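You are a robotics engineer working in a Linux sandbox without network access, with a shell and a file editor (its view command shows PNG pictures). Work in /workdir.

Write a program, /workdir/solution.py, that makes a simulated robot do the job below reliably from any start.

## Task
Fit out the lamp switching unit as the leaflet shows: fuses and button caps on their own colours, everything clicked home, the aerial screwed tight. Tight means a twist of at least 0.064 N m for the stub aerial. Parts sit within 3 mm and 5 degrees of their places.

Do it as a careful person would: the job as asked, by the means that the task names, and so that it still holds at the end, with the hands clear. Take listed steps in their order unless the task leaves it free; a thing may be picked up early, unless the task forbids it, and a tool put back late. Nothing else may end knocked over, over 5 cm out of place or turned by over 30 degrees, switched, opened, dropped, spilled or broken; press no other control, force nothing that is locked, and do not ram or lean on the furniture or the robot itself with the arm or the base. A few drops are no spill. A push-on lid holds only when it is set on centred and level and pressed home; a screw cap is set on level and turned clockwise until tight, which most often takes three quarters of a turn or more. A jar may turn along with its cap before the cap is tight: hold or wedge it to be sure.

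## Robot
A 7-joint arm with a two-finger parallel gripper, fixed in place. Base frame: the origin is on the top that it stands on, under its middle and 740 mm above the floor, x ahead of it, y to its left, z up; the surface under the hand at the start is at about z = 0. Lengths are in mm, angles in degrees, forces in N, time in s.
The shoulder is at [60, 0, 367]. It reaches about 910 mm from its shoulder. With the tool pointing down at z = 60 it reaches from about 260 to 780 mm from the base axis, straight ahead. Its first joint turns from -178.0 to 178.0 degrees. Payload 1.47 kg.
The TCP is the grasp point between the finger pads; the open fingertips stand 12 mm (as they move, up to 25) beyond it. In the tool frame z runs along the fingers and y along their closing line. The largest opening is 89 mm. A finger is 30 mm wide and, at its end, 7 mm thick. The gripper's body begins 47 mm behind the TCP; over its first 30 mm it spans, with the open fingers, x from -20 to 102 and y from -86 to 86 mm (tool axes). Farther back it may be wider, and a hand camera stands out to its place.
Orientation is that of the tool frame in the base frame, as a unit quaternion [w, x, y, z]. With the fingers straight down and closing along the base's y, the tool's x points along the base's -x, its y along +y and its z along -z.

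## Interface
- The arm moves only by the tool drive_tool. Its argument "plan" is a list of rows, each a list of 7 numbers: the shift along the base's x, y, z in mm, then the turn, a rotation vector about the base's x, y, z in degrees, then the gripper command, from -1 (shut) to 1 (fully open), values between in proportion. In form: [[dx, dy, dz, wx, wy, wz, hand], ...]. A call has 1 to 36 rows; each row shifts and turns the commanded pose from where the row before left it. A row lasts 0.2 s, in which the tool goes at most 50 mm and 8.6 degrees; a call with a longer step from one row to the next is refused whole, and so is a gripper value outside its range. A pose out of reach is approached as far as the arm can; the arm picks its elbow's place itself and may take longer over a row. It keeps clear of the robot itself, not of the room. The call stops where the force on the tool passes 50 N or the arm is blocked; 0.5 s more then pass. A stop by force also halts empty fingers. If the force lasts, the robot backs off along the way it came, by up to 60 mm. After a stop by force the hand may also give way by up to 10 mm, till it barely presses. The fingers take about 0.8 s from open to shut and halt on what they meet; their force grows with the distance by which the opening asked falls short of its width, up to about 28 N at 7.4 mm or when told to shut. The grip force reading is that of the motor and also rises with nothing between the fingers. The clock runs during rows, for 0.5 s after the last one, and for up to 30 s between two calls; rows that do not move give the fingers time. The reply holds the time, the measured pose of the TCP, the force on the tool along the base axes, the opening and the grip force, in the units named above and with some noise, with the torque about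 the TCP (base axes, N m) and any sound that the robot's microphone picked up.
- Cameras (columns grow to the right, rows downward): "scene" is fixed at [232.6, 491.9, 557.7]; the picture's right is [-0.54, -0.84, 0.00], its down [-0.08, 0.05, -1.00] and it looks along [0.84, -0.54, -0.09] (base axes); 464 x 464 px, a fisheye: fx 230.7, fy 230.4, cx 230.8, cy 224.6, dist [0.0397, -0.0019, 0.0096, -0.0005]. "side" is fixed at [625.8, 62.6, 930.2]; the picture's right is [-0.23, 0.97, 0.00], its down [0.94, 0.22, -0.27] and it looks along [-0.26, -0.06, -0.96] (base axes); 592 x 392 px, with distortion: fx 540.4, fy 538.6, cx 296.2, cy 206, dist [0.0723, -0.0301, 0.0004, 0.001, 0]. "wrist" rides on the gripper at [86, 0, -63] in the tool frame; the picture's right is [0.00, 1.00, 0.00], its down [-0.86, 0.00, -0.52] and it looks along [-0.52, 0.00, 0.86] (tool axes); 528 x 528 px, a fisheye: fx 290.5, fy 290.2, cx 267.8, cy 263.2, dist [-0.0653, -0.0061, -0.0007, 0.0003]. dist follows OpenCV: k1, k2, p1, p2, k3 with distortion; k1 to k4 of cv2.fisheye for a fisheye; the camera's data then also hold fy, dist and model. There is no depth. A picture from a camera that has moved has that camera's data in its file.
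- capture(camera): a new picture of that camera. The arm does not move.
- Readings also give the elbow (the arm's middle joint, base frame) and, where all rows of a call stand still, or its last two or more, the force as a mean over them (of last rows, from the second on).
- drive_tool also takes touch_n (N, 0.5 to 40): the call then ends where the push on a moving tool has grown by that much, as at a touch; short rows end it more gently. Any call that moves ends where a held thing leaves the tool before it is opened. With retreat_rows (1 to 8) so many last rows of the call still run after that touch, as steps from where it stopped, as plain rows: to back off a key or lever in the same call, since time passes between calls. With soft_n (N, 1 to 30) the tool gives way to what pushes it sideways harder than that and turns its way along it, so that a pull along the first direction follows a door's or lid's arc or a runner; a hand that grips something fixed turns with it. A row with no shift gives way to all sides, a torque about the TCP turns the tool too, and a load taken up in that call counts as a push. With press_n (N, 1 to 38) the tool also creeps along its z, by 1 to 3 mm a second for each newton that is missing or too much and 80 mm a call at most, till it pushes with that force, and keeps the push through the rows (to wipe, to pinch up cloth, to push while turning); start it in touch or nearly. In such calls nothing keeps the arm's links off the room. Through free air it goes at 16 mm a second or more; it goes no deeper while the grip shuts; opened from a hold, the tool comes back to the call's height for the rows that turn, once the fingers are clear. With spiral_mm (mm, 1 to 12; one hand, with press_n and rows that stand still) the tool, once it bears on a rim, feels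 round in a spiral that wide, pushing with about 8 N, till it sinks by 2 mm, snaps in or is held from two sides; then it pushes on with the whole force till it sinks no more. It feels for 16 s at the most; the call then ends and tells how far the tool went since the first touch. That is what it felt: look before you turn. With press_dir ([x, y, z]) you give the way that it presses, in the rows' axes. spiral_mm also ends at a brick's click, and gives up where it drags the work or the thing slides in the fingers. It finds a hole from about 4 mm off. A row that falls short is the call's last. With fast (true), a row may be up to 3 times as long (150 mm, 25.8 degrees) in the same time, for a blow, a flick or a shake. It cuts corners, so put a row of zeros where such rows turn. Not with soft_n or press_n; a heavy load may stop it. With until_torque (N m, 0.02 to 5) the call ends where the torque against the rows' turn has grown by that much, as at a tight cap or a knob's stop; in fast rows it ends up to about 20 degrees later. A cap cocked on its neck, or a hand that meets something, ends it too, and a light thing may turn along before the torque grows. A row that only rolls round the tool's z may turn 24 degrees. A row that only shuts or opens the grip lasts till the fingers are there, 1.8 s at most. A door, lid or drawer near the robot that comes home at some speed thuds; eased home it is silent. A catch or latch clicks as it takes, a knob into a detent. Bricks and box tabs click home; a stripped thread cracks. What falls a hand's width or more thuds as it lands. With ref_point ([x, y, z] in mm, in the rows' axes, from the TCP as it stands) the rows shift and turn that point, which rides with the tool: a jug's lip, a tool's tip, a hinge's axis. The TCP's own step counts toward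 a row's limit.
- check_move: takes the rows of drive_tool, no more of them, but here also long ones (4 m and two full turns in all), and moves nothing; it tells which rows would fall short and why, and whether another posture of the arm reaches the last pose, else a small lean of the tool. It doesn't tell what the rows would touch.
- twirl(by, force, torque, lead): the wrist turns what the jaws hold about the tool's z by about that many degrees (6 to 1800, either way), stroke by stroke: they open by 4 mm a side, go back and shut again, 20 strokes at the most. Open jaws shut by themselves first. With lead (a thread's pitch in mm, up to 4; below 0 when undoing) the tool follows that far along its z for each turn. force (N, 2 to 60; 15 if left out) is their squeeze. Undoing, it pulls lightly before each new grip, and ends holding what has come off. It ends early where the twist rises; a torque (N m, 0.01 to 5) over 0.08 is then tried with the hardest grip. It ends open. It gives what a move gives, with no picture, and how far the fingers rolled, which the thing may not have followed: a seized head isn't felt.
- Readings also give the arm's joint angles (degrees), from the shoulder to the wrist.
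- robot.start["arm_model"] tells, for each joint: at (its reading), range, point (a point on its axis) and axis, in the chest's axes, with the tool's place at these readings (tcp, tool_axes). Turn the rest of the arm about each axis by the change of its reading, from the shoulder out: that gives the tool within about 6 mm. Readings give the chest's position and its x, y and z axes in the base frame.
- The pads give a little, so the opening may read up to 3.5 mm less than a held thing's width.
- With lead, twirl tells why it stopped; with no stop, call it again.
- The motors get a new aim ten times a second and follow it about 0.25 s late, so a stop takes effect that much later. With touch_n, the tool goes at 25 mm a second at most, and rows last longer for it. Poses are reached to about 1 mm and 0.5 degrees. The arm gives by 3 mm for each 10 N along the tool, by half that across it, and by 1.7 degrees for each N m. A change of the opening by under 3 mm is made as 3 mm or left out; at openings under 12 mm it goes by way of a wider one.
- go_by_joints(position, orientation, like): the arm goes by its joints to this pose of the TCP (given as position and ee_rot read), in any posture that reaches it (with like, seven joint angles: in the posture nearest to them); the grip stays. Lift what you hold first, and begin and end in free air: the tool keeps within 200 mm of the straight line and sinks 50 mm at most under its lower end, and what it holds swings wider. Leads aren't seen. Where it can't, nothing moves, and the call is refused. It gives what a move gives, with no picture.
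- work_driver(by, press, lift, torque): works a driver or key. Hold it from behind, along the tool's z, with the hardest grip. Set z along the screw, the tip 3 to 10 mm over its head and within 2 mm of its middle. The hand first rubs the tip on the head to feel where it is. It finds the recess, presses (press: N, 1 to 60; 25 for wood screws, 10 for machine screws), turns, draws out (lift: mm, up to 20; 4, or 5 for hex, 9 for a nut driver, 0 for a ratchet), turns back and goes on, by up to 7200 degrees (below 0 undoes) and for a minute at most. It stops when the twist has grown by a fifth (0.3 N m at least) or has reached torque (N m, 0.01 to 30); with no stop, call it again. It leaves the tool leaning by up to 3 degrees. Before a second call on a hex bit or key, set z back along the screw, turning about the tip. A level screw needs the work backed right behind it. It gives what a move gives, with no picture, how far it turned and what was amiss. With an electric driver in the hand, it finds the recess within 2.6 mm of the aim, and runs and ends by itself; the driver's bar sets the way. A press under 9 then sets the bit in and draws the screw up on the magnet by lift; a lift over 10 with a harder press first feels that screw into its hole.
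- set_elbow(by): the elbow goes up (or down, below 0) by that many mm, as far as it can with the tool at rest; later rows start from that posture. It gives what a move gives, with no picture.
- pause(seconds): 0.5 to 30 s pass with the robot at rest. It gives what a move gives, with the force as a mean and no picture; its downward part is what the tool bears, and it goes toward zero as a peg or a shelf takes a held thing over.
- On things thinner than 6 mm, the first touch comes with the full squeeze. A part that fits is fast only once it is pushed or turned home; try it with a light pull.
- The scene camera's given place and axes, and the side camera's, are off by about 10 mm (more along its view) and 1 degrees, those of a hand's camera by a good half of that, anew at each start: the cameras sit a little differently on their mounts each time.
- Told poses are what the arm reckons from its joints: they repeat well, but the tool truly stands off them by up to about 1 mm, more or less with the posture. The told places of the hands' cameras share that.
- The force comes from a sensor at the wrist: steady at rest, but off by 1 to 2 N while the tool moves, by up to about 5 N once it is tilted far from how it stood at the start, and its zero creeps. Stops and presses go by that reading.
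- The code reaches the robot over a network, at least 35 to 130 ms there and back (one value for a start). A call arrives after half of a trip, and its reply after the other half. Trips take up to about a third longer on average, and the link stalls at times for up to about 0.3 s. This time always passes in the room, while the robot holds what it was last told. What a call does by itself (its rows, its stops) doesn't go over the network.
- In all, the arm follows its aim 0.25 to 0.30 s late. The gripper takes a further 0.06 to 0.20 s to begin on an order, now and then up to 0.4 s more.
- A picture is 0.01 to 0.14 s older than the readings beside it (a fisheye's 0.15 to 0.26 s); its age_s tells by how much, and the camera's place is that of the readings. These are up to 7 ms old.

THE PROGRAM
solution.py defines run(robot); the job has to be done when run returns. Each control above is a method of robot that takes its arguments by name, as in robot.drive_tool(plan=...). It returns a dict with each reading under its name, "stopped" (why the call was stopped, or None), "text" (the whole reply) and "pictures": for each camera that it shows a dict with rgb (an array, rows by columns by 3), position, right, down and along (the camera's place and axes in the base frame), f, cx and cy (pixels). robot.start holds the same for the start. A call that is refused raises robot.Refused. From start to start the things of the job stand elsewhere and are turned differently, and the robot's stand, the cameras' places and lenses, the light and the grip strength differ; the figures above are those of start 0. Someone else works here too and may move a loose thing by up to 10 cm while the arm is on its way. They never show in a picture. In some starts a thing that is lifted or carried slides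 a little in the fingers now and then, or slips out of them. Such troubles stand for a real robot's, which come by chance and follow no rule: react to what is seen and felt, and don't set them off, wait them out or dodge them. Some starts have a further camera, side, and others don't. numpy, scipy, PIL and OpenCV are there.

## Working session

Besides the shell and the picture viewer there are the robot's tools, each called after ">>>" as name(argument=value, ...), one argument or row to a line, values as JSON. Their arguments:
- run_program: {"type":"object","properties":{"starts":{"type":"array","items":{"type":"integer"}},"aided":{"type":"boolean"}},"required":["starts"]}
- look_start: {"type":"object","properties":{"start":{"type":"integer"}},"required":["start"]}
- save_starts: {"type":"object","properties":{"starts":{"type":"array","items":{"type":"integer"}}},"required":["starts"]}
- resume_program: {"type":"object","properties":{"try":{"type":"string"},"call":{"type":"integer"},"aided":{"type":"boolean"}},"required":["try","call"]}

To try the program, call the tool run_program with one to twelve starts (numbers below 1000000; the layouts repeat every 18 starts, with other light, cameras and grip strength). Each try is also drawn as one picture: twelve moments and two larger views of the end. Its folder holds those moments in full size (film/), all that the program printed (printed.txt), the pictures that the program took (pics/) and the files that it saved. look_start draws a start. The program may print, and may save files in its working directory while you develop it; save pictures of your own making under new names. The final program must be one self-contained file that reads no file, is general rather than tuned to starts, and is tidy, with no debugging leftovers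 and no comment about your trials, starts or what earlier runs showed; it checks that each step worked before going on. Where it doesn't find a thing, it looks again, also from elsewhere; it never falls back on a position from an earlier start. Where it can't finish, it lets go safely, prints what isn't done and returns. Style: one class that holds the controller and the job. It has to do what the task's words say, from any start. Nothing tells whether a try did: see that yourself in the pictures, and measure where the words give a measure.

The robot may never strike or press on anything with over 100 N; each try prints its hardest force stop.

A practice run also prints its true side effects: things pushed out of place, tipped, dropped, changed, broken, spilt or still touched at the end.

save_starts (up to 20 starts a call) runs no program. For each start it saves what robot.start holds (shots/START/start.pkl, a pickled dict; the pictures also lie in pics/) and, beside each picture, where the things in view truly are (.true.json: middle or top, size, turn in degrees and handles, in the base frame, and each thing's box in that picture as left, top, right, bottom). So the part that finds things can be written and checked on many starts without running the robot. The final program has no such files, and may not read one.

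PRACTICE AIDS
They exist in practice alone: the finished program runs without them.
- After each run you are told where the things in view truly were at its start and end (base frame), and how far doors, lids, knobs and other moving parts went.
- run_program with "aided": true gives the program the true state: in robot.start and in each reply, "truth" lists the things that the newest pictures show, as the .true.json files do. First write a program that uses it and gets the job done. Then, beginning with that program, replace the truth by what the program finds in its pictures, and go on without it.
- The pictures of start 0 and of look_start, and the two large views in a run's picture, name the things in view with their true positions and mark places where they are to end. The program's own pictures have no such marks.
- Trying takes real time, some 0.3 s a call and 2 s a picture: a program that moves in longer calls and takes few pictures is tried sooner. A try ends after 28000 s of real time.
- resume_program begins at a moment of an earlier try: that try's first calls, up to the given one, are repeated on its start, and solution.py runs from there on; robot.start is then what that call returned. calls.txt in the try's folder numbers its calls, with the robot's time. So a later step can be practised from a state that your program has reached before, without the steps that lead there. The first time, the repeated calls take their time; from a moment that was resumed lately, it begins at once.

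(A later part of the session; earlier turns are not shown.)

```bash
cd /workdir && sed -n 1,380p src/f_job.py
```

```text
# ---------------------------------------------------------------- the robot at work

class Fitter:
    """Drives the arm, keeps track of the bench and fits the parts in the leaflet's order.

    A step that doesn't work out raises RuntimeError; the part is then begun afresh.
    """

    SEEDS = np.array([(-swivel, 25, swivel, 120, roll, bend, 0) for swivel, roll, bend in (
        (0, 0, 45), (0, 0, -45), (0, 90, 60), (0, -90, 60), (0, 160, 60), (0, -160, 60),
        (0, 80, -50), (0, -80, -50), (25, 0, 45), (-25, 0, 45), (50, 0, 45), (-50, 0, 45))], float)
    FEELING = ((0, 0), (1.5, 0), (-1.5, 0), (0, 1.4), (0, -1.4), (3, 0), (-3, 0))
    PATIENCE = 5400
    CELLS = np.dstack(np.meshgrid(np.arange(-600, 1001, 10.0), np.arange(-1000, 1001, 10.0),
                                  indexing='ij') + (np.zeros((161, 201)),))

    def __init__(self, robot):
        self.robot = robot
        model = robot.start['arm_model']
        chest = pose(np.array(robot.start['chest axes']).T, robot.start['chest position'])
        self.rest = np.array(model['at'])
        self.limits = np.array(model['range'], float).T
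        self.pivots = carry(chest, model['point'])
        self.axes = unit_length(np.array(model['axis']) @ chest[:3, :3].T)
        self.tool_at_rest = chest @ pose(Rotation.from_matrix(
            np.array(model['tool_axes']).T).as_matrix(), model['tcp'])

        self.troubles = RuntimeError, ValueError, robot.Refused
        self.mount, self.balance = np.eye(4), None
        self.unit = Record(form=unit_shape(), frame=None)
        self.leaflet = self.wall = self.held = None
        self.loose, self.seats, self.printed = [], [], ()
        self.bench, self.bare, self.known, self.seen = np.zeros((4,) + self.CELLS.shape[:2], bool)
        self.to_clutter = self.to_wall = np.full(self.bare.shape, 1e3)
        self.hope = np.zeros(self.bare.shape)
        self.floor, self.wary, self.bold, self.slack = 270, False, False, 12
        self.opening = robot.start['finger_gap']
        self.snaps, self.zero = 0, np.zeros(3)
        self.heed(robot.start)
        self.lens_place = inverse(self.tool) @ camera_pose(robot.start['pictures']['wrist'])

    # ------------------------------------------------------------ commands and readings

    def heed(self, reply):
        w, x, y, z = reply['ee_rot']
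        self.tool = pose(Rotation.from_quat([x, y, z, w]).as_matrix(), reply['position'])
        self.joints = np.array(reply['joint angles'])
        self.gap, self.clock = reply['finger_gap'], reply['time_s']
        self.force = np.array(reply['wrist_force'])
        self.snaps += any(line.startswith('heard') and ('snap' in line or 'click' in line)
                          for line in reply['text'].splitlines())
        if self.held and self.gap < self.held.width - 4:
            self.held = None
            self.hope_for(self.tool[:3, 3], 70, 40)
            raise RuntimeError('it slipped out of the fingers')
        return reply

    def nudge(self, shift, turn=(0, 0, 0), step=40, rests=2, **guard):
        """Shift and turn the tool, in rows of a given length; tells why it stopped short."""
        rows = int(np.clip(np.ceil(max(length(shift) / step, length(turn) / 8)), 1, 36 - rests))
        hand = [float(np.clip(2 * self.opening / 89 - 1, -1, 1))]
        plan = [(np.append(shift, turn) / rows).tolist() + hand] * rows + [[0] * 6 + hand] * rests
        return self.heed(self.robot.drive_tool(plan=plan, **guard))['stopped']

    def move(self, target, **manner):
        return self.nudge((target - self.tool)[:3, 3], turn_between(self.tool, target), **manner)

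    def creep(self, target):
        """Go to a pose through space that ought to be free, ready to stop at a touch."""
        if self.move(target, touch_n=8) or length((target - self.tool)[:3, 3]) > 3:
            raise RuntimeError('the hand was held up on its way')

    def settle(self, target):
        for _ in range(3):
            shift, turn = (target - self.tool)[:3, 3], turn_between(self.tool, target)
            if abs(shift).max() < 0.2 and abs(turn).max() < 0.3:
                break
            self.nudge(0.8 * shift, 0.8 * turn)

    def set_hand(self, opening):
        if abs(opening - self.opening) > 1:
            self.opening = opening
            self.nudge(0 * Z, rests=2)

    def rise(self):
        """Lift the hand, and what it holds, clear of all that lies on the bench."""
        short = self.floor + 8 - carry(self.tool, self.outline_of_hand())[:, 2].min()
        if short > 3:
            ways = [short * Z, short * Z - self.tool[:3, 2] * short]
            self.nudge(max(ways, key=lambda way: min(
                15, self.room(carry(shifted(self.tool, way), self.outline_of_hand())).min())))

    # ------------------------------------------------------------ the arm's kinematics

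    def chain(self, joints):
        """Tool poses, joint axes and joint places for rows of joint angles."""
        frame = np.tile(np.eye(4), (len(joints), 1, 1))
        step, axes, places = frame.copy(), [], []
        for axis, pivot, angles in zip(self.axes, self.pivots, np.radians(joints - self.rest).T):
            cross = np.cross(np.eye(3), axis)
            step[:, :3, :3] = (np.eye(3) + np.sin(angles)[:, None, None] * cross
                               + (1 - np.cos(angles))[:, None, None] * (cross @ cross))
            step[:, :3, 3] = pivot - step[:, :3, :3] @ pivot
            frame = frame @ step
            axes.append(frame[:, :3, :3] @ axis)
            places.append(frame[:, :3, :3] @ pivot + frame[:, :3, 3])
        return frame @ self.tool_at_rest, np.stack(axes, 1), np.stack(places, 1)

    def solve(self, targets, seeds, rounds):
        """Joint angles for tool poses, the elbow kept as in the seeds, and which ones will do."""
        joints = np.array(seeds, float)
        for remaining in range(rounds, -1, -1):
            tools, axes, places = self.chain(joints)
            turns = Rotation.from_matrix(targets[:, :3, :3] @ tools[:, :3, :3].swapaxes(1, 2))
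            errors = np.c_[(targets - tools)[:, :3, 3] / 200, turns.as_rotvec()]
            if remaining == 0:
                break
            slopes = np.concatenate(
                [np.cross(axes, tools[:, None, :3, 3] - places) / 200, axes], 2)
            hold = np.diag([0, 0, 0.02 if remaining > 4 else 0.001, 0, 0, 0, 0])
            pull = np.radians(seeds - joints) @ hold * (remaining > 4)
            steps = np.degrees(np.linalg.solve(
                slopes @ slopes.swapaxes(1, 2) + hold + np.eye(7) * 1e-3,
                slopes @ errors[..., None] + pull[..., None])[..., 0])
            joints += steps / np.maximum(1, abs(steps).max(1) / 25)[:, None]
            joints[:, 4::2] = (joints[:, 4::2] + 180) % 360 - 180
            joints[:, 3] = np.maximum(joints[:, 3], 33)
        inside = ((joints > self.limits[0] + 5) & (joints < self.limits[1] - 5)).all(1)
        inside &= (joints[:, 1] > -35) & (abs(joints[:, 2]) < 70)
        return joints, inside & (length(errors) < 0.004) & (self.arm_room(joints) > 8)

    def strain(self, joints):
        """How awkward postures are: twisted, near a joint's limit or with the wrist straight."""
        slack = np.minimum(joints - self.limits[0], self.limits[1] - joints)
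        return (abs(joints[:, 2]) / 40 + abs(joints[:, 4]) / 150 + (55 - joints[:, 3]).clip(0) / 12
                + (-22 - joints[:, 1]).clip(0) / 5 + (22 - slack).clip(0).sum(1) / 14
                + (1 - abs(joints[:, 5]) / 15).clip(0))

    def reachable(self, ways):
        """Those of the ways that the arm can follow, each with its best first posture."""
        firsts, lasts = (np.repeat([way.path[end] for way in ways], len(self.SEEDS), 0)
                         for end in (0, -1))
        seeds = np.tile(self.SEEDS, (len(ways), 1))
        seeds[:, 0] += bearing((firsts[:, :3, 3] - 200 * firsts[:, :3, 2] - self.pivots[0]).T)
        starts, good = self.solve(firsts, seeds, 28)
        ends, also = self.solve(lasts, starts, 10)
        costs = ((self.strain(starts) + self.strain(ends)) / 2 + abs(ends - starts).max(1) / 60
                 + abs(starts - self.joints).max(1) / 200)
        costs[~(good & also) | (abs(ends - starts).max(1) > 45)] = np.inf
        for way, cost, postures in zip(ways, costs.reshape(len(ways), -1),
                                       starts.reshape(len(ways), -1, 7)):
            way.posture, way.total = postures[cost.argmin()], way.cost + cost.min()
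        return [way for way in ways if way.total < np.inf]

    # ------------------------------------------------------------ keeping clear

    def cell_of(self, points):
        index = np.round((points[..., :2] - self.CELLS[0, 0, :2]) / 10).astype(int)
        return tuple(np.moveaxis(index.clip(0, np.array(self.bare.shape) - 1), -1, 0))

    def room(self, points):
        """Distance of points from the tall things: stand, leaflet, wall and other gear."""
        cell, heights = self.cell_of(points), points[..., 2]
        room = np.minimum(distance(STAND, points), self.to_wall[cell] - 50 * (heights > 130))
        room = np.minimum(room, np.maximum(self.to_clutter[cell], heights - 115))
        if self.leaflet:
            room = np.minimum(room, distance(LEAFLET, carry(inverse(self.leaflet.frame), points)))
        return room

    def arm_room(self, joints):
        """Least clearance of the arm's links from the room, and of the hand from the arm."""
        tools, axes, places = self.chain(joints)
        elbow, wrist, flange = places[:, 3], places[:, 4], places[:, 6]
        shoulder, head = places[:, 1], flange - 97 * axes[:, 6]
        upper = [shoulder + share * (places[:, 2] - shoulder) for share in (0.3, 0.65, 1)]
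        fore = [wrist - back * axes[:, 4] for back in (300, 220, 140, 70)]
        balls = np.stack([elbow] + fore + [wrist, head, (head + flange) / 2, flange], 1)
        radii = np.array([70, 55, 50, 50, 60, 72, 52, 48, 46])
        room = (np.minimum(self.room(balls), balls[..., 2] - 25) - radii).min(1)
        hand = carry(tools, hand_points(40)[1][::5])
        for ball, radius in [(b, 65) for b in upper] + [(b, 50) for b in fore[:3]]:
            room = np.minimum(room, length(hand - ball[:, None]).min(1) - radius)
        return room

    def outline_of_hand(self):
        fingers, body = hand_points(round(self.gap))
        held = [carry(self.held.hold, self.held.form.corners)] if self.held else []
        return np.vstack([fingers[::12], body[::3], fingertip_corners(round(self.gap))] + held)

    def leeway(self, way, things):
        """The least room to spare round the hand along a way."""
        room = np.inf
        for gap in way.gaps:
            for points, margin in zip(hand_points(round(gap)), (0.6, 5)):
                points = carry(np.array(way.path), points).reshape(-1, 3)
                room = min(room, (self.room(points[::2]).min() - 3) / 6,
                           points[:, 2].min() - 6 if margin > 1 else np.inf)
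                low = points[points[:, 2] < 85]
                for thing in things:
                    local, corners = carry(inverse(thing.frame), low), thing.form.corners
                    near = ((local > corners.min(0) - 9) & (local < corners.max(0) + 9)).all(1)
                    if near.any():
                        room = min(room, distance(thing.form, local[near]).min() - margin)
                    if room < 0:
                        return room
        return room

    def feasible(self, ways, things):
        """Those of the ways that are clear of the things and within reach, the best first."""
        def clear():
            for way in sorted(ways, key=lambda way: way.cost):
                room = self.leeway(way, things)
                if room >= 0:
                    way.cost += max(0, 2 - room)
                    yield way

        candidates, waiting, allowance = clear(), [], 3
        while batch := list(itertools.islice(candidates, 14)):
            waiting = sorted(waiting + self.reachable(batch), key=lambda way: way.total)
            allowance += 0.5
            while waiting and waiting[0].total < batch[-1].cost + allowance:
                yield waiting.pop(0)
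        yield from waiting

    def clearances(self, joints):
        """Per posture: the hand's room from tall things and over low ones, and the arm's room."""
        points = carry(self.chain(joints)[0], self.outline_of_hand())
        return np.c_[self.room(points).min(1), points[..., 2].min(1) - self.floor + 10,
                     self.arm_room(joints)]

    def leg_room(self, start, end):
        """The least clearances on a straight move in joint angles, but for those near its ends."""
        joints = np.linspace(start, end, int(abs(end - start).max() / 3) + 3)
        room = self.clearances(joints)
        gain = 0.3 * np.linspace(0, abs(end - start).max(), len(joints))[:, None] - 3
        return np.where(room < np.minimum(room[0] + gain, room[-1] + gain[::-1]), room, 99).min(0)

    def waypoints(self, start, goal):
        """Roomy postures near the straight move to a goal, with the hand raised or drawn in."""
        random, count = np.random.default_rng(0), 450
        shares = random.integers(0, 3, (count, 3))[:, [0, 1, 0, 1, 2, 2, 2]] / 2
        bases = start + (goal - start) * shares
        changes = random.uniform(0.1, 1, (count, 1)) * random.normal(
            [0, -25, 0, 8, 0, 0, 0], [20, 18, 0, 25, 15, 20, 0], (count, 7))
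        changes[:, 5] -= 0.6 * (changes[:, 1] + changes[:, 3]) * np.cos(np.radians(bases[:, 4]))
        joints = np.clip(bases + changes, self.limits[0] + 10, self.limits[1] - 10)
        return joints[(joints[:, 1] > -30) & (joints[:, 3] > 40)
                      & (self.chain(joints)[0][:, 2, 3] < 470)
                      & (self.clearances(joints).min(1) > 20)]

    def routes(self, goal):
        """Lists of postures that lead to the goal by clear straight moves in joint angles.

        Routes by up to two waypoints are tried, the shortest first; each try makes its like dearer.
        """
        @lru_cache(maxsize=None)
        def room(first, second):
            return self.leg_room(stops[first], stops[second])

        stops = [self.joints, goal]
        if (room(0, 1) >= [45, 20, 20]).all():
            yield self.hops(*stops)
        stops = np.vstack([stops, self.waypoints(*stops)])
        spans = length((stops[:, None] - stops) * [1, 1, 1, 0.7, 0.4, 0.4, 0.1])
        tolls = 6 * np.exp(-(spans / 18) ** 2) + np.diag(np.full(len(stops), np.inf))
        spans += 8 * (spans > 0)
        for wanted, tries in (([45, 20, 20], 50), ([20, 20, 20], 200), ([10, 16, 8], 150)):
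            costs = spans[0][:, None] + spans + spans[1]
            for _ in range(tries):
                a, b = np.unravel_index(costs.argmin(), costs.shape)
                if (room(0, a) < wanted).any():
                    costs += tolls[a][:, None]
                elif (room(b, 1) < wanted).any():
                    costs += tolls[b]
                else:
                    costs += np.outer(tolls[a].clip(0, 6), tolls[b].clip(0, 6)) / 2
                    costs[a, b] = np.inf
                    if (room(a, b) >= wanted).all():
                        yield [hop for i, j in ((0, a), (a, b), (b, 1)) if i != j
                               for hop in self.hops(stops[i], stops[j])]

    def hops(self, start, end):
        """Split a move by joints into short pieces in which the tool sinks but little."""
        places = self.chain(np.linspace(start, end, 9))[0][:, :3, 3]
        if (min(places[0, 2], places[-1, 2]) - places[:, 2].min() < 30
                and abs(end - start)[:6].max() < 45 and length(places[-1] - places[0]) < 320):
            return [end]
        return self.hops(start, (start + end) / 2) + self.hops((start + end) / 2, end)

    def hop(self, joints, frame=None, halvings=2):
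        """Go by the joints to a posture, in halves if need be; tells whether the arm got there."""
        frame = self.chain(joints[None])[0][0] if frame is None else frame
        x, y, z, w = Rotation.from_matrix(frame[:3, :3]).as_quat().tolist()
        try:
            reply = self.robot.go_by_joints(position=frame[:3, 3].tolist(),
                                            orientation=[w, x, y, z], like=joints.tolist())
        except self.robot.Refused:
            return (halvings > 0 and self.hop((self.joints + joints) / 2, None, halvings - 1)
                    and self.hop(joints, frame, halvings - 1))
        if self.heed(reply)['stopped']:
            raise RuntimeError('the arm was stopped on its way')
        return (abs(self.joints - joints) < [45, 10, 45, 10, 45, 10, 45]).all()

    def is_near(self, way):
        return (length((way.path[0] - self.tool)[:3, 3]) < 35
                and abs(way.posture - self.joints).max() < 25)

    def travel(self, way):
        """Bring the tool to the first pose of a way; tells whether there was a route."""
        if self.is_near(way):
            self.creep(way.path[0])
            return True
        self.rise()
        return any(all(map(self.hop, route[:-1])) and self.hop(route[-1], way.path[0])
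                   for route in itertools.islice(self.routes(way.posture), 5))

    def begin(self, ways):
        """Go, with the hand set for it, to the start of the first way that the arm can get to."""
        for way in itertools.islice(ways, 7):
            if not self.held:
                self.rise()
                self.set_hand(way.gaps[0])
            if self.travel(way):
                return way
        raise RuntimeError('the arm has no clear way to it')

    # ------------------------------------------------------------ looking

    def photograph(self):
        """A view from the hand; it also serves to notice that the leaflet has been moved."""
        picture = self.robot.capture(camera='wrist')['pictures']['wrist']
        view = make_view(picture, self.tool, self.gap, self.mount)
        view.load = self.in_hand()
        if self.balance is not None:
            read_colours(view, self.balance)
            forget(view, view.load)
            if self.wary and leaflet_misfit(view, self.leaflet.frame) > self.slack:
                self.wary, self.slack = False, self.slack + 6
                raise RuntimeError('the leaflet has been moved')
            explain(view, [self.leaflet] * self.wary)
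        return view

    def look_at(self, place, reach, turn=0):
        """A view of a place, if there is one to be had; turn asks for it from another side."""
        ways = []
        for swing, tilt, far in itertools.product(
                range(-180, 180, 30), (20, 0, 35, 50, 65, -20), (1, 1.3, 1.7, 2.2)):
            tool = pose(facing(bearing(place) + turn + swing, tilt))
            camera = tool @ self.lens_place
            tool[:3, 3] = place - camera[:3, 2] * reach * far - camera[:3, 3]
            sight = place - camera[:3, 2] * np.linspace(25, reach * far, 12)[:, None]
            hand = carry(tool, self.outline_of_hand())
            if self.room(sight).min() > 3 and hand[:, 2].min() > self.floor + 8:
                cost = (abs(swing) / 50 + abs(tilt - 15) / 30 + 4 * (far - 1)
                        + max(0, 60 - self.room(hand).min()) / 25)
                ways.append(Record(path=[tool], gaps=[self.gap], cost=cost))
        if any(map(self.travel, itertools.islice(self.feasible(ways, []), 4))):
            return self.photograph()
        return None

    def in_hand(self):
        return [Record(form=self.held.form, frame=self.tool @ self.held.hold)] if self.held else []

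    def survey(self):
        """Look over the bench from above until the unit and the leaflet are found."""
        self.floor, self.wary = 270, False
        views = [self.photograph()]
        side = 1 if self.joints[6] > 0 else -1
        for azimuths in ((-75, -40, -5, 30, 65), (-57, -22, 12, 47), (-110, 95)):
            for azimuth in azimuths:
                tool = pose(facing(azimuth + side * 155, 0), 400 * toward(azimuth) + 325 * Z)
                ways = [Record(path=[tool], gaps=[self.gap], cost=0)]
                if any(map(self.travel, self.feasible(ways, []))):
                    views.append(self.photograph())
            self.balance = colour_balance([view.raw for view in views])
            for view in views:
                read_colours(view, self.balance)
                forget(view, view.load)
```

```bash
cd /workdir && sed -n 381,740p src/f_job.py
```

```text
            (match, unit), (votes, leaflet) = find_unit(views, self.unit.form), find_leaflet(views)
            if match > 0.22 and votes > 40:
                self.unit.frame, self.leaflet = unit, Record(form=LEAFLET, frame=leaflet)
                refit_leaflet(views, self.leaflet)
                self.floor, self.wary = 130, True
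                return views
        raise RuntimeError('the unit or its leaflet is not to be seen')

    def study(self):
        """Read the unit's colours, true the camera on it and note what lies about."""
        views = self.survey()
        self.wall = inverse(self.leaflet.frame)
        for view in views:
            explain(view, [self.leaflet, self.unit])
        self.chart(views)
        place = self.unit.frame[:3, 3] + BOARD * Z
        close = [view for turn in (150, 75, 0, -90) if (view := self.look_at(place, 270, turn))]
        if len(close) < 2 or min(agreement([view], self.unit) for view in close) < 0.1:
            raise RuntimeError('the unit does not show well')

        def votes(*printed):
            return likeness(close, unit_shape(*printed), self.unit.frame[None])[0][0]

        pads = max(itertools.permutations(FUSE_COLOURS), key=votes)
        discs = max(itertools.permutations(CAP_COLOURS), key=lambda order: votes(pads, order))
        self.printed = pads, discs
        self.seats = seats_of(pads, discs)
        self.dress_unit()
        self.mount = calibrate(close + views_of(views, place), self.unit, self.mount)
        for view in views + close:
            view.camera = view.told @ self.mount
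            forget(view, [])
        refit_leaflet(views + close, self.leaflet)
        for view in views + close:
            explain(view, [self.leaflet])
        self.bare, self.known, self.seen = np.zeros((3,) + self.bare.shape, bool)
        self.hope_for(place, 280, 1)
        self.take_stock(views + close)
        for part in self.loose:
            part.views = []

    # ------------------------------------------------------------ keeping track of the unit

    def unit_without(self, left_out):
        """The unit with the parts that stand in its seats, but for one."""
        fitted = tuple((seat.kind, seat.colour, tuple(seat.place + round(seat.rise) * Z))
                       for seat in self.seats if seat.rise is not None and seat is not left_out)
        return Record(form=unit_shape(*self.printed, fitted), frame=self.unit.frame)

    def dress_unit(self):
        self.unit.form = self.unit_without(None).form
        self.floor = max(52, self.unit.form.corners[:, 2].max() + 10)

    def home_of(self, seat):
        return self.unit.frame @ pose(place=seat.place)

    def off_unit(self, places):
        return (abs(carry(inverse(self.unit.frame), places)[..., :2]) - [124, 82]).max(-1)

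    def level_at(self, place):
        """The height of the surface at a place: the unit's board or the bench top."""
        return self.unit.frame[2, 3] + BOARD if self.off_unit(place) < -4 else 0.0

    def sees_unit(self, views, about=BOARD * Z):
        """Whether views show the unit near where it was; its frame is then trued about a point."""
        for spread, reaches in (([3, 3, 0.7, 0.15, 0.15, 1], (6, 3, 2, 2)),
                                ([8, 8, 0.5, 0.15, 0.15, 3], (16, 10, 6, 3, 2, 2))):
            trial = Record(form=self.unit.form, frame=self.unit.frame)
            support = refine(views, trial, [], spread, reaches)
            if support > 0.48 and agreement(views[-1:], trial) > 0.1:
                self.unit.frame = pose(spin(Z, bearing(trial.frame[:3, 0])),
                                       carry(trial.frame, about)) @ pose(place=np.negative(about))
                return True
        return False

    def follow_unit(self):
        """Look at the unit afresh, as it may have been moved; tells whether it was found."""
        for turn, reach in ((0, 290), (70, 360), (-70, 360), (150, 420)):
            view = self.look_at(self.unit.frame[:3, 3], reach, turn)
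            if view and self.sees_unit([view]):
                return True
            match, frame = find_unit([view], self.unit.form) if view else (0, None)
            if match > 0.2:
                self.unit.frame = frame
                if self.sees_unit([view]):
                    return True
        return False

    def take_bearings(self):
        """Make sure of the unit, and survey the bench again if it or the leaflet is lost."""
        if not (self.wary and self.follow_unit()):
            self.survey()
            self.dress_unit()
            if not self.follow_unit():
                raise RuntimeError('the unit is not to be seen')

    def gauge(self, seat, view=None):
        """See how far a part stands above its home, and that it is there at all."""
        def height(view):
            return standing_height(view, seat, self.home_of(seat), self.unit_without(seat))

        place, rise = self.home_of(seat)[:3, 3], height(view or self.line_up(Record(path=[]), seat))
        if rise is None and (view := self.look_at(place, 190, bearing(self.tool[:3, 1])
                                                  - bearing(place))):
            rise = height(view) if self.sees_unit([view], seat.place) else None
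        seat.rise = rise
        self.dress_unit()
        if rise is None:
            seat.fast = False
            self.hope_for(place, 50, 20)
            raise RuntimeError('it is not in its socket')

    # ------------------------------------------------------------ keeping track of the bench

    def chart(self, views):
        """Map the free bench top, the other gear on it and where it ends at the wall."""
        def away_from(mask):
            return 10 * cv2.distanceTransform(np.uint8(~mask), cv2.DIST_L2, 5).clip(0, 100) - 5

        for view in views:
            where, shown = pixels_of(view, self.CELLS)
            ranges = length(self.CELLS - view.camera[:3, 3])
            shown &= ranges < 2.4 * view.camera[2, 3]
            self.bare |= shown & (view.floor[where] > 0.4)
            self.known |= shown & (view.ground[where] > 0.3)
            self.seen |= shown
            self.hope *= 1 - 0.75 * (shown & (ranges < 400))
        self.known |= self.off_unit(self.CELLS) < 20
        _, labels, stats, _ = cv2.connectedComponentsWithStats(broad(self.bare, 3))
        top = np.isin(labels, 1 + np.flatnonzero(stats[1:, 4] > 0.1 * stats[1:, 4].max()))
        hull = cv2.convexHull(cv2.findNonZero(top.astype(np.uint8)))
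        self.bench = cv2.fillConvexPoly(np.zeros(top.shape, np.uint8), hull, 1) > 0
        along, behind, _ = np.moveaxis(carry(self.wall, self.CELLS), -1, 0)
        wall = (~self.bench & (behind > 0) & self.seen) | (behind > 150 + 0.3 * abs(along))
        self.to_wall = away_from(wall & (length(self.CELLS) > 510))
        gear = broad(self.bench & self.seen & ~self.known, 7) > 0
        self.to_clutter = away_from(gear | (~self.bench & (away_from(gear) < 120)))

    def take_stock(self, views, wanted=None, expected=()):
        """Note the loose parts that some views show: off the unit, or at the wanted places."""
        racks = [thing for thing in self.loose if thing.kind == 'rack']
        for view in views:
            explain(view, [self.unit] + racks)
        kinds = sorted({(seat.kind, seat.colour) for seat in self.seats if seat.rise is None})
        found = find_parts(views, kinds + [('rack', 'rack')] * (not racks),
                           lambda place: [0] if self.off_unit(place) > 0 else [BOARD, 16],
                           wanted or (lambda place: self.off_unit(place) > 0), expected)
        for part in sorted(found, key=lambda part: (part.kind != 'rack', -part.match)):
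            others = [other for other in self.loose if other.kind == 'rack'
                      or length(middle_of(other) - middle_of(part)) > 16]
            self.loose = others if part.kind != 'rack' else self.loose
            self.polish(part, part.views[:2])
            if part.kind != 'rack' or (part.support > 0.25 and not racks):
                self.loose.append(part)
            racks = [thing for thing in self.loose if thing.kind == 'rack']
        self.chart(views)
        return found

    def props_of(self, part, margin=1):
        """The things other than the bench top that a part may be resting on."""
        corners = carry(part.frame, part.form.corners) * [1, 1, 0] + Z
        return [thing for thing in self.things_but(part)
                if (thing is self.unit or thing.kind == 'rack') and part.kind != 'rack'
                and distance(thing.form, carry(inverse(thing.frame), corners)).min() < margin]

    def things_but(self, part):
        return [self.unit] + [thing for thing in self.loose if thing is not part]

    def obstacles(self, part=None):
        """What the hand keeps clear of: unit, rack and, unless it is bold, the plain parts."""
        return [thing for thing in self.things_but(part) if thing is self.unit
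                or thing.kind == 'rack' or not self.bold and is_plain(thing, 0.5)]

    def polish(self, part, views):
        """Fit a loose part's frame to its edges; with two views a propped one may also tilt."""
        near = [thing for thing in self.things_but(part)
                if length(middle_of(thing) - middle_of(part)) < 200]
        free = len(views) > 1 and self.props_of(part)
        part.views, across = views, part.frame[:3, 0]
        part.support = refine(views, part, near, [3, 3, 3, 12, 12, 8] if free
                              else [3, 3, 0.01, 0.01, 0.01, 8], (4, 3, 2, 2))
        if part.kind in ROUND:  # no picture tells how these are turned about their own axis
            part.frame = part.frame @ pose(spin(Z, bearing(across @ part.frame[:3, :3])))
        hover = underside(part) - self.level_at(middle_of(part))
        part.frame = shifted(part.frame, -hover * (hover < 1.8) * Z)

    def hope_for(self, place, spread, weight):
        """Count the surroundings of a place as likelier to hold a part that is missing."""
        self.hope += weight * np.exp(-0.5 * (length((self.CELLS - place)[..., :2]) / spread) ** 2)

    def search(self, turn):
        """Look where a missing part is likeliest to lie, given where the camera has been."""
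        likely = self.hope * (self.bench & (self.room(self.CELLS + 5 * Z) > 0)
                              & (length(self.CELLS - self.pivots[0]) < 980))
        place = self.CELLS.reshape(-1, 3)[(cv2.blur(likely, (15, 15)) * (likely > 0)).argmax()]
        self.hope *= 1 - 0.5 * (length(self.CELLS - place) < 90)
        if view := self.look_at(place, 270, turn):
            near_unit = self.off_unit(place) < 150 and self.sees_unit([view])
            self.take_stock([view], (lambda place: True) if near_unit else None)

    def find(self, seat):
        """A loose part for a seat, made sure of from close by."""
        def doubts(part):
            return (sum(length(middle_of(part) - place) < 20 for place in seat.doubted)
                    + 2 * (part.kind != seat.kind))

        self.rise()
        self.set_hand(60)
        searches = 0
        for _ in range(14):
            likely = [part for part in self.loose
                      if seat.colour in AKIN.get(part.colour, [part.colour]) and doubts(part) < 3]
            if not likely:
                self.search(50 * searches)
                searches += 1
                continue
            guess = max(likely, key=lambda part: part.match - 0.3 * doubts(part))
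            place = middle_of(guess)
            failures = sum(length(tool[:3, 3] - place) < 45 for tool in seat.tried)
            turn = 70 * (doubts(guess) * (guess.kind == seat.kind) + failures)
            for part in self.look_closely(guess, turn):
                if ((part.kind, part.colour) == (seat.kind, seat.colour)
                        and is_plain(self.size_up(part, turn), 0.65)):
                    return part
            seat.doubted.append(place)
            self.hope_for(place, 70, 3)
        seat.doubted.clear()
        self.hope_for(self.unit.frame[:3, 3], 280, 1)
        raise RuntimeError('it is not to be found')

    def look_closely(self, guess, turn):
        """The parts that a close view shows in place of one that was seen from farther off."""
        place, view = middle_of(guess), self.look_at(middle_of(guess), 175, turn)
        self.loose = self.things_but(guess)[1:]
        if not view:
            return []
        if self.off_unit(place) < 10:
            self.sees_unit([view])
        found = self.take_stock([view], lambda at: length(at - place) < 130 and (
            self.off_unit(at) > 0 or length(at - place) < 30), [guess])
        return [part for part in found if length(middle_of(part) - place) < 30]

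    def size_up(self, part, turn):
        """Take a second view of a part that may be propped or shows badly, and read it afresh."""
        props = self.props_of(part, 4)
        if (props or part.support < 0.68) and (
                second := self.look_at(middle_of(part), 150, turn + 110)):
            views = [part.views[0], second]
            for rack in props[props[:1] == [self.unit]:]:
                self.polish(rack, views)
            self.reread(part, views)
        return part

    def reread(self, part, views):
        """Weigh the ways in which a part may be lying against each other, in two views."""
        for view in views:
            forget(view, [self.leaflet])
            explain(view, self.things_but(part))
        pixel = project(views[0], hearts_of(views[0], part.form, part.colour, part.frame[None])[0])
        manner = (((2, 10, 18), (2, 2, 3, 14, 14, 10)) if self.props_of(part, 4)
                  else ((0,), (2.5, 2.5, 0, 0, 0, 7)))
        readings = [part] + lay(views, pixel, part.kind, part.colour, *manner)
        self.loose = self.things_but(part)[1:]
        for reading in readings:
            self.polish(reading, views)
            reading.match = agreement(views, reading)
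        best = max(readings, key=lambda rival: rival.match + rival.support + 0.1 * (rival is part))
        vars(part).update(vars(best))
        self.loose.append(part)

    # ------------------------------------------------------------ picking up and putting down

    def untried(self, ways, seat):
        """The ways to a grip, those like one that was tried before costing more."""
        for way, tool in itertools.product(ways, seat.tried):
            way.cost += 3 * (length((way.path[-1] - tool)[:3, 3]) < 8
                             and length(turn_between(way.path[-1], tool)) < 10)
        return ways

    def direct_grips(self, part, seat, most=6):
        """Clear grips on a part after which it has a clear way into its seat, the best first."""
        grips, things = [], self.obstacles(part)
        ways = self.untried(fitting_grips(part), seat)
        for way in itertools.islice(self.feasible(ways, things), most):
            onward = next(self.feasible(seatings(way.held, self.home_of(seat)), things), None)
            if onward:
                way.held.chances = 3
                way.total += onward.total
                grips.append(way)
        return sorted(grips, key=lambda way: way.total)

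    def grips(self, part, seat):
        """Grips on a part: easy ones to fit it, some that only move it, hard ones, then drags."""
        direct = self.direct_grips(part, seat)[:3]
        yield from (way for way in direct if way.total < 9 + 3 * len(seat.spots))
        ways = self.untried(carrying_grips(part), seat)
        yield from itertools.islice(self.feasible(ways, self.obstacles(part)), 3)
        yield from direct
        for shift in self.slides(part)[:4]:
            yield from itertools.islice(
                self.feasible(dragging_ways(part, shift), self.obstacles(part)), 2)

    def slides(self, part):
        """Shifts that take a part unhindered to more room or better reach, the best first."""
        def free(points):
            return np.all([self.room(points) > -1, self.bench[self.cell_of(points)]] + [
                distance(thing.form, carry(inverse(thing.frame), points)) > -1
                for thing in self.obstacles(part)], 0)

        def merit(shift):
            place = middle_of(part) + shift
            about = [place + far * toward(np.arange(0, 360, 20)[:, None]) for far in (20, 35, 60)]
            return (60 * free(np.vstack(about)).mean() + min(self.room(place + 70 * Z), 80)
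                    - max(0, length(place) - 700))

        body = carry(part.frame, part.form.points)
        shifts = [far * toward(heading) for far in (20, 50) for heading in range(0, 360, 20)]
        return sorted((shift for shift in shifts if merit(shift) > merit(0 * Z) + 2
                       and all(free(body + share * shift).all() for share in (0.3, 0.6, 1))),
                      key=merit, reverse=True)

    def fetch(self, seat):
        """Pick up a part for a seat, after a last look at it from just above."""
        part = self.find(seat)
        way = self.begin(self.grips(part, seat))
        before, view = part.frame, self.photograph()
        self.polish(part, part.views * bool(self.props_of(part)) + [view])
        part.match = agreement([view], part)
        way.path = [part.frame @ inverse(before) @ tool for tool in way.path]
        seat.tried.append(way.path[-1])
        if not is_plain(part, 0.5):
            raise RuntimeError('it is not where it was')
        if self.leeway(way, self.obstacles(part)) < -0.5:
            raise RuntimeError('it lies too near something else')
        (self.pick if way.held else self.drag)(part, way)
        seat.doubted.clear()

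    def pick(self, part, way):
        """Close the fingers on a part; where they go close to its support, they feel for that."""
        above, tool = way.path[-2:]
        self.creep(way.path[0])
        self.creep(above)
        self.settle(above)
        height, error = lowest(tool, way.held.width) - underside(part), 0.0
        feeling = height < 3.2 and underside(part) < self.level_at(middle_of(part)) + 0.1
        if self.nudge(-(4 + (height + 4.5) * feeling) * Z, step=0.6, touch_n=4):
            error = lowest(self.tool, self.gap) - underside(part)
            if error > 2.2 + max(0, length(tool[:3, 3]) - 500) / 200:  # the arm sags far out
                raise RuntimeError('the fingers met something')
        self.settle(shifted(tool, (error - height * (height < 1.3)) * Z))
        self.set_hand(0)
        held = way.held
        by_corners = part.kind == 'fuse' and not held.chances
        if not -3 < self.gap - held.width < (7 if by_corners else 1.5):
            self.set_hand(way.gaps[0])
            raise RuntimeError('the fingers did not close on it')
        held.hold = settled(inverse(self.tool) @ shifted(part.frame, error * Z), held.axis, part)
        held.play = np.cross(Z, tool[:3, 1]) @ tool[:3, :3]
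        self.held, self.loose = held, self.things_but(part)[1:]
        self.nudge(7 * Z, step=4)
```

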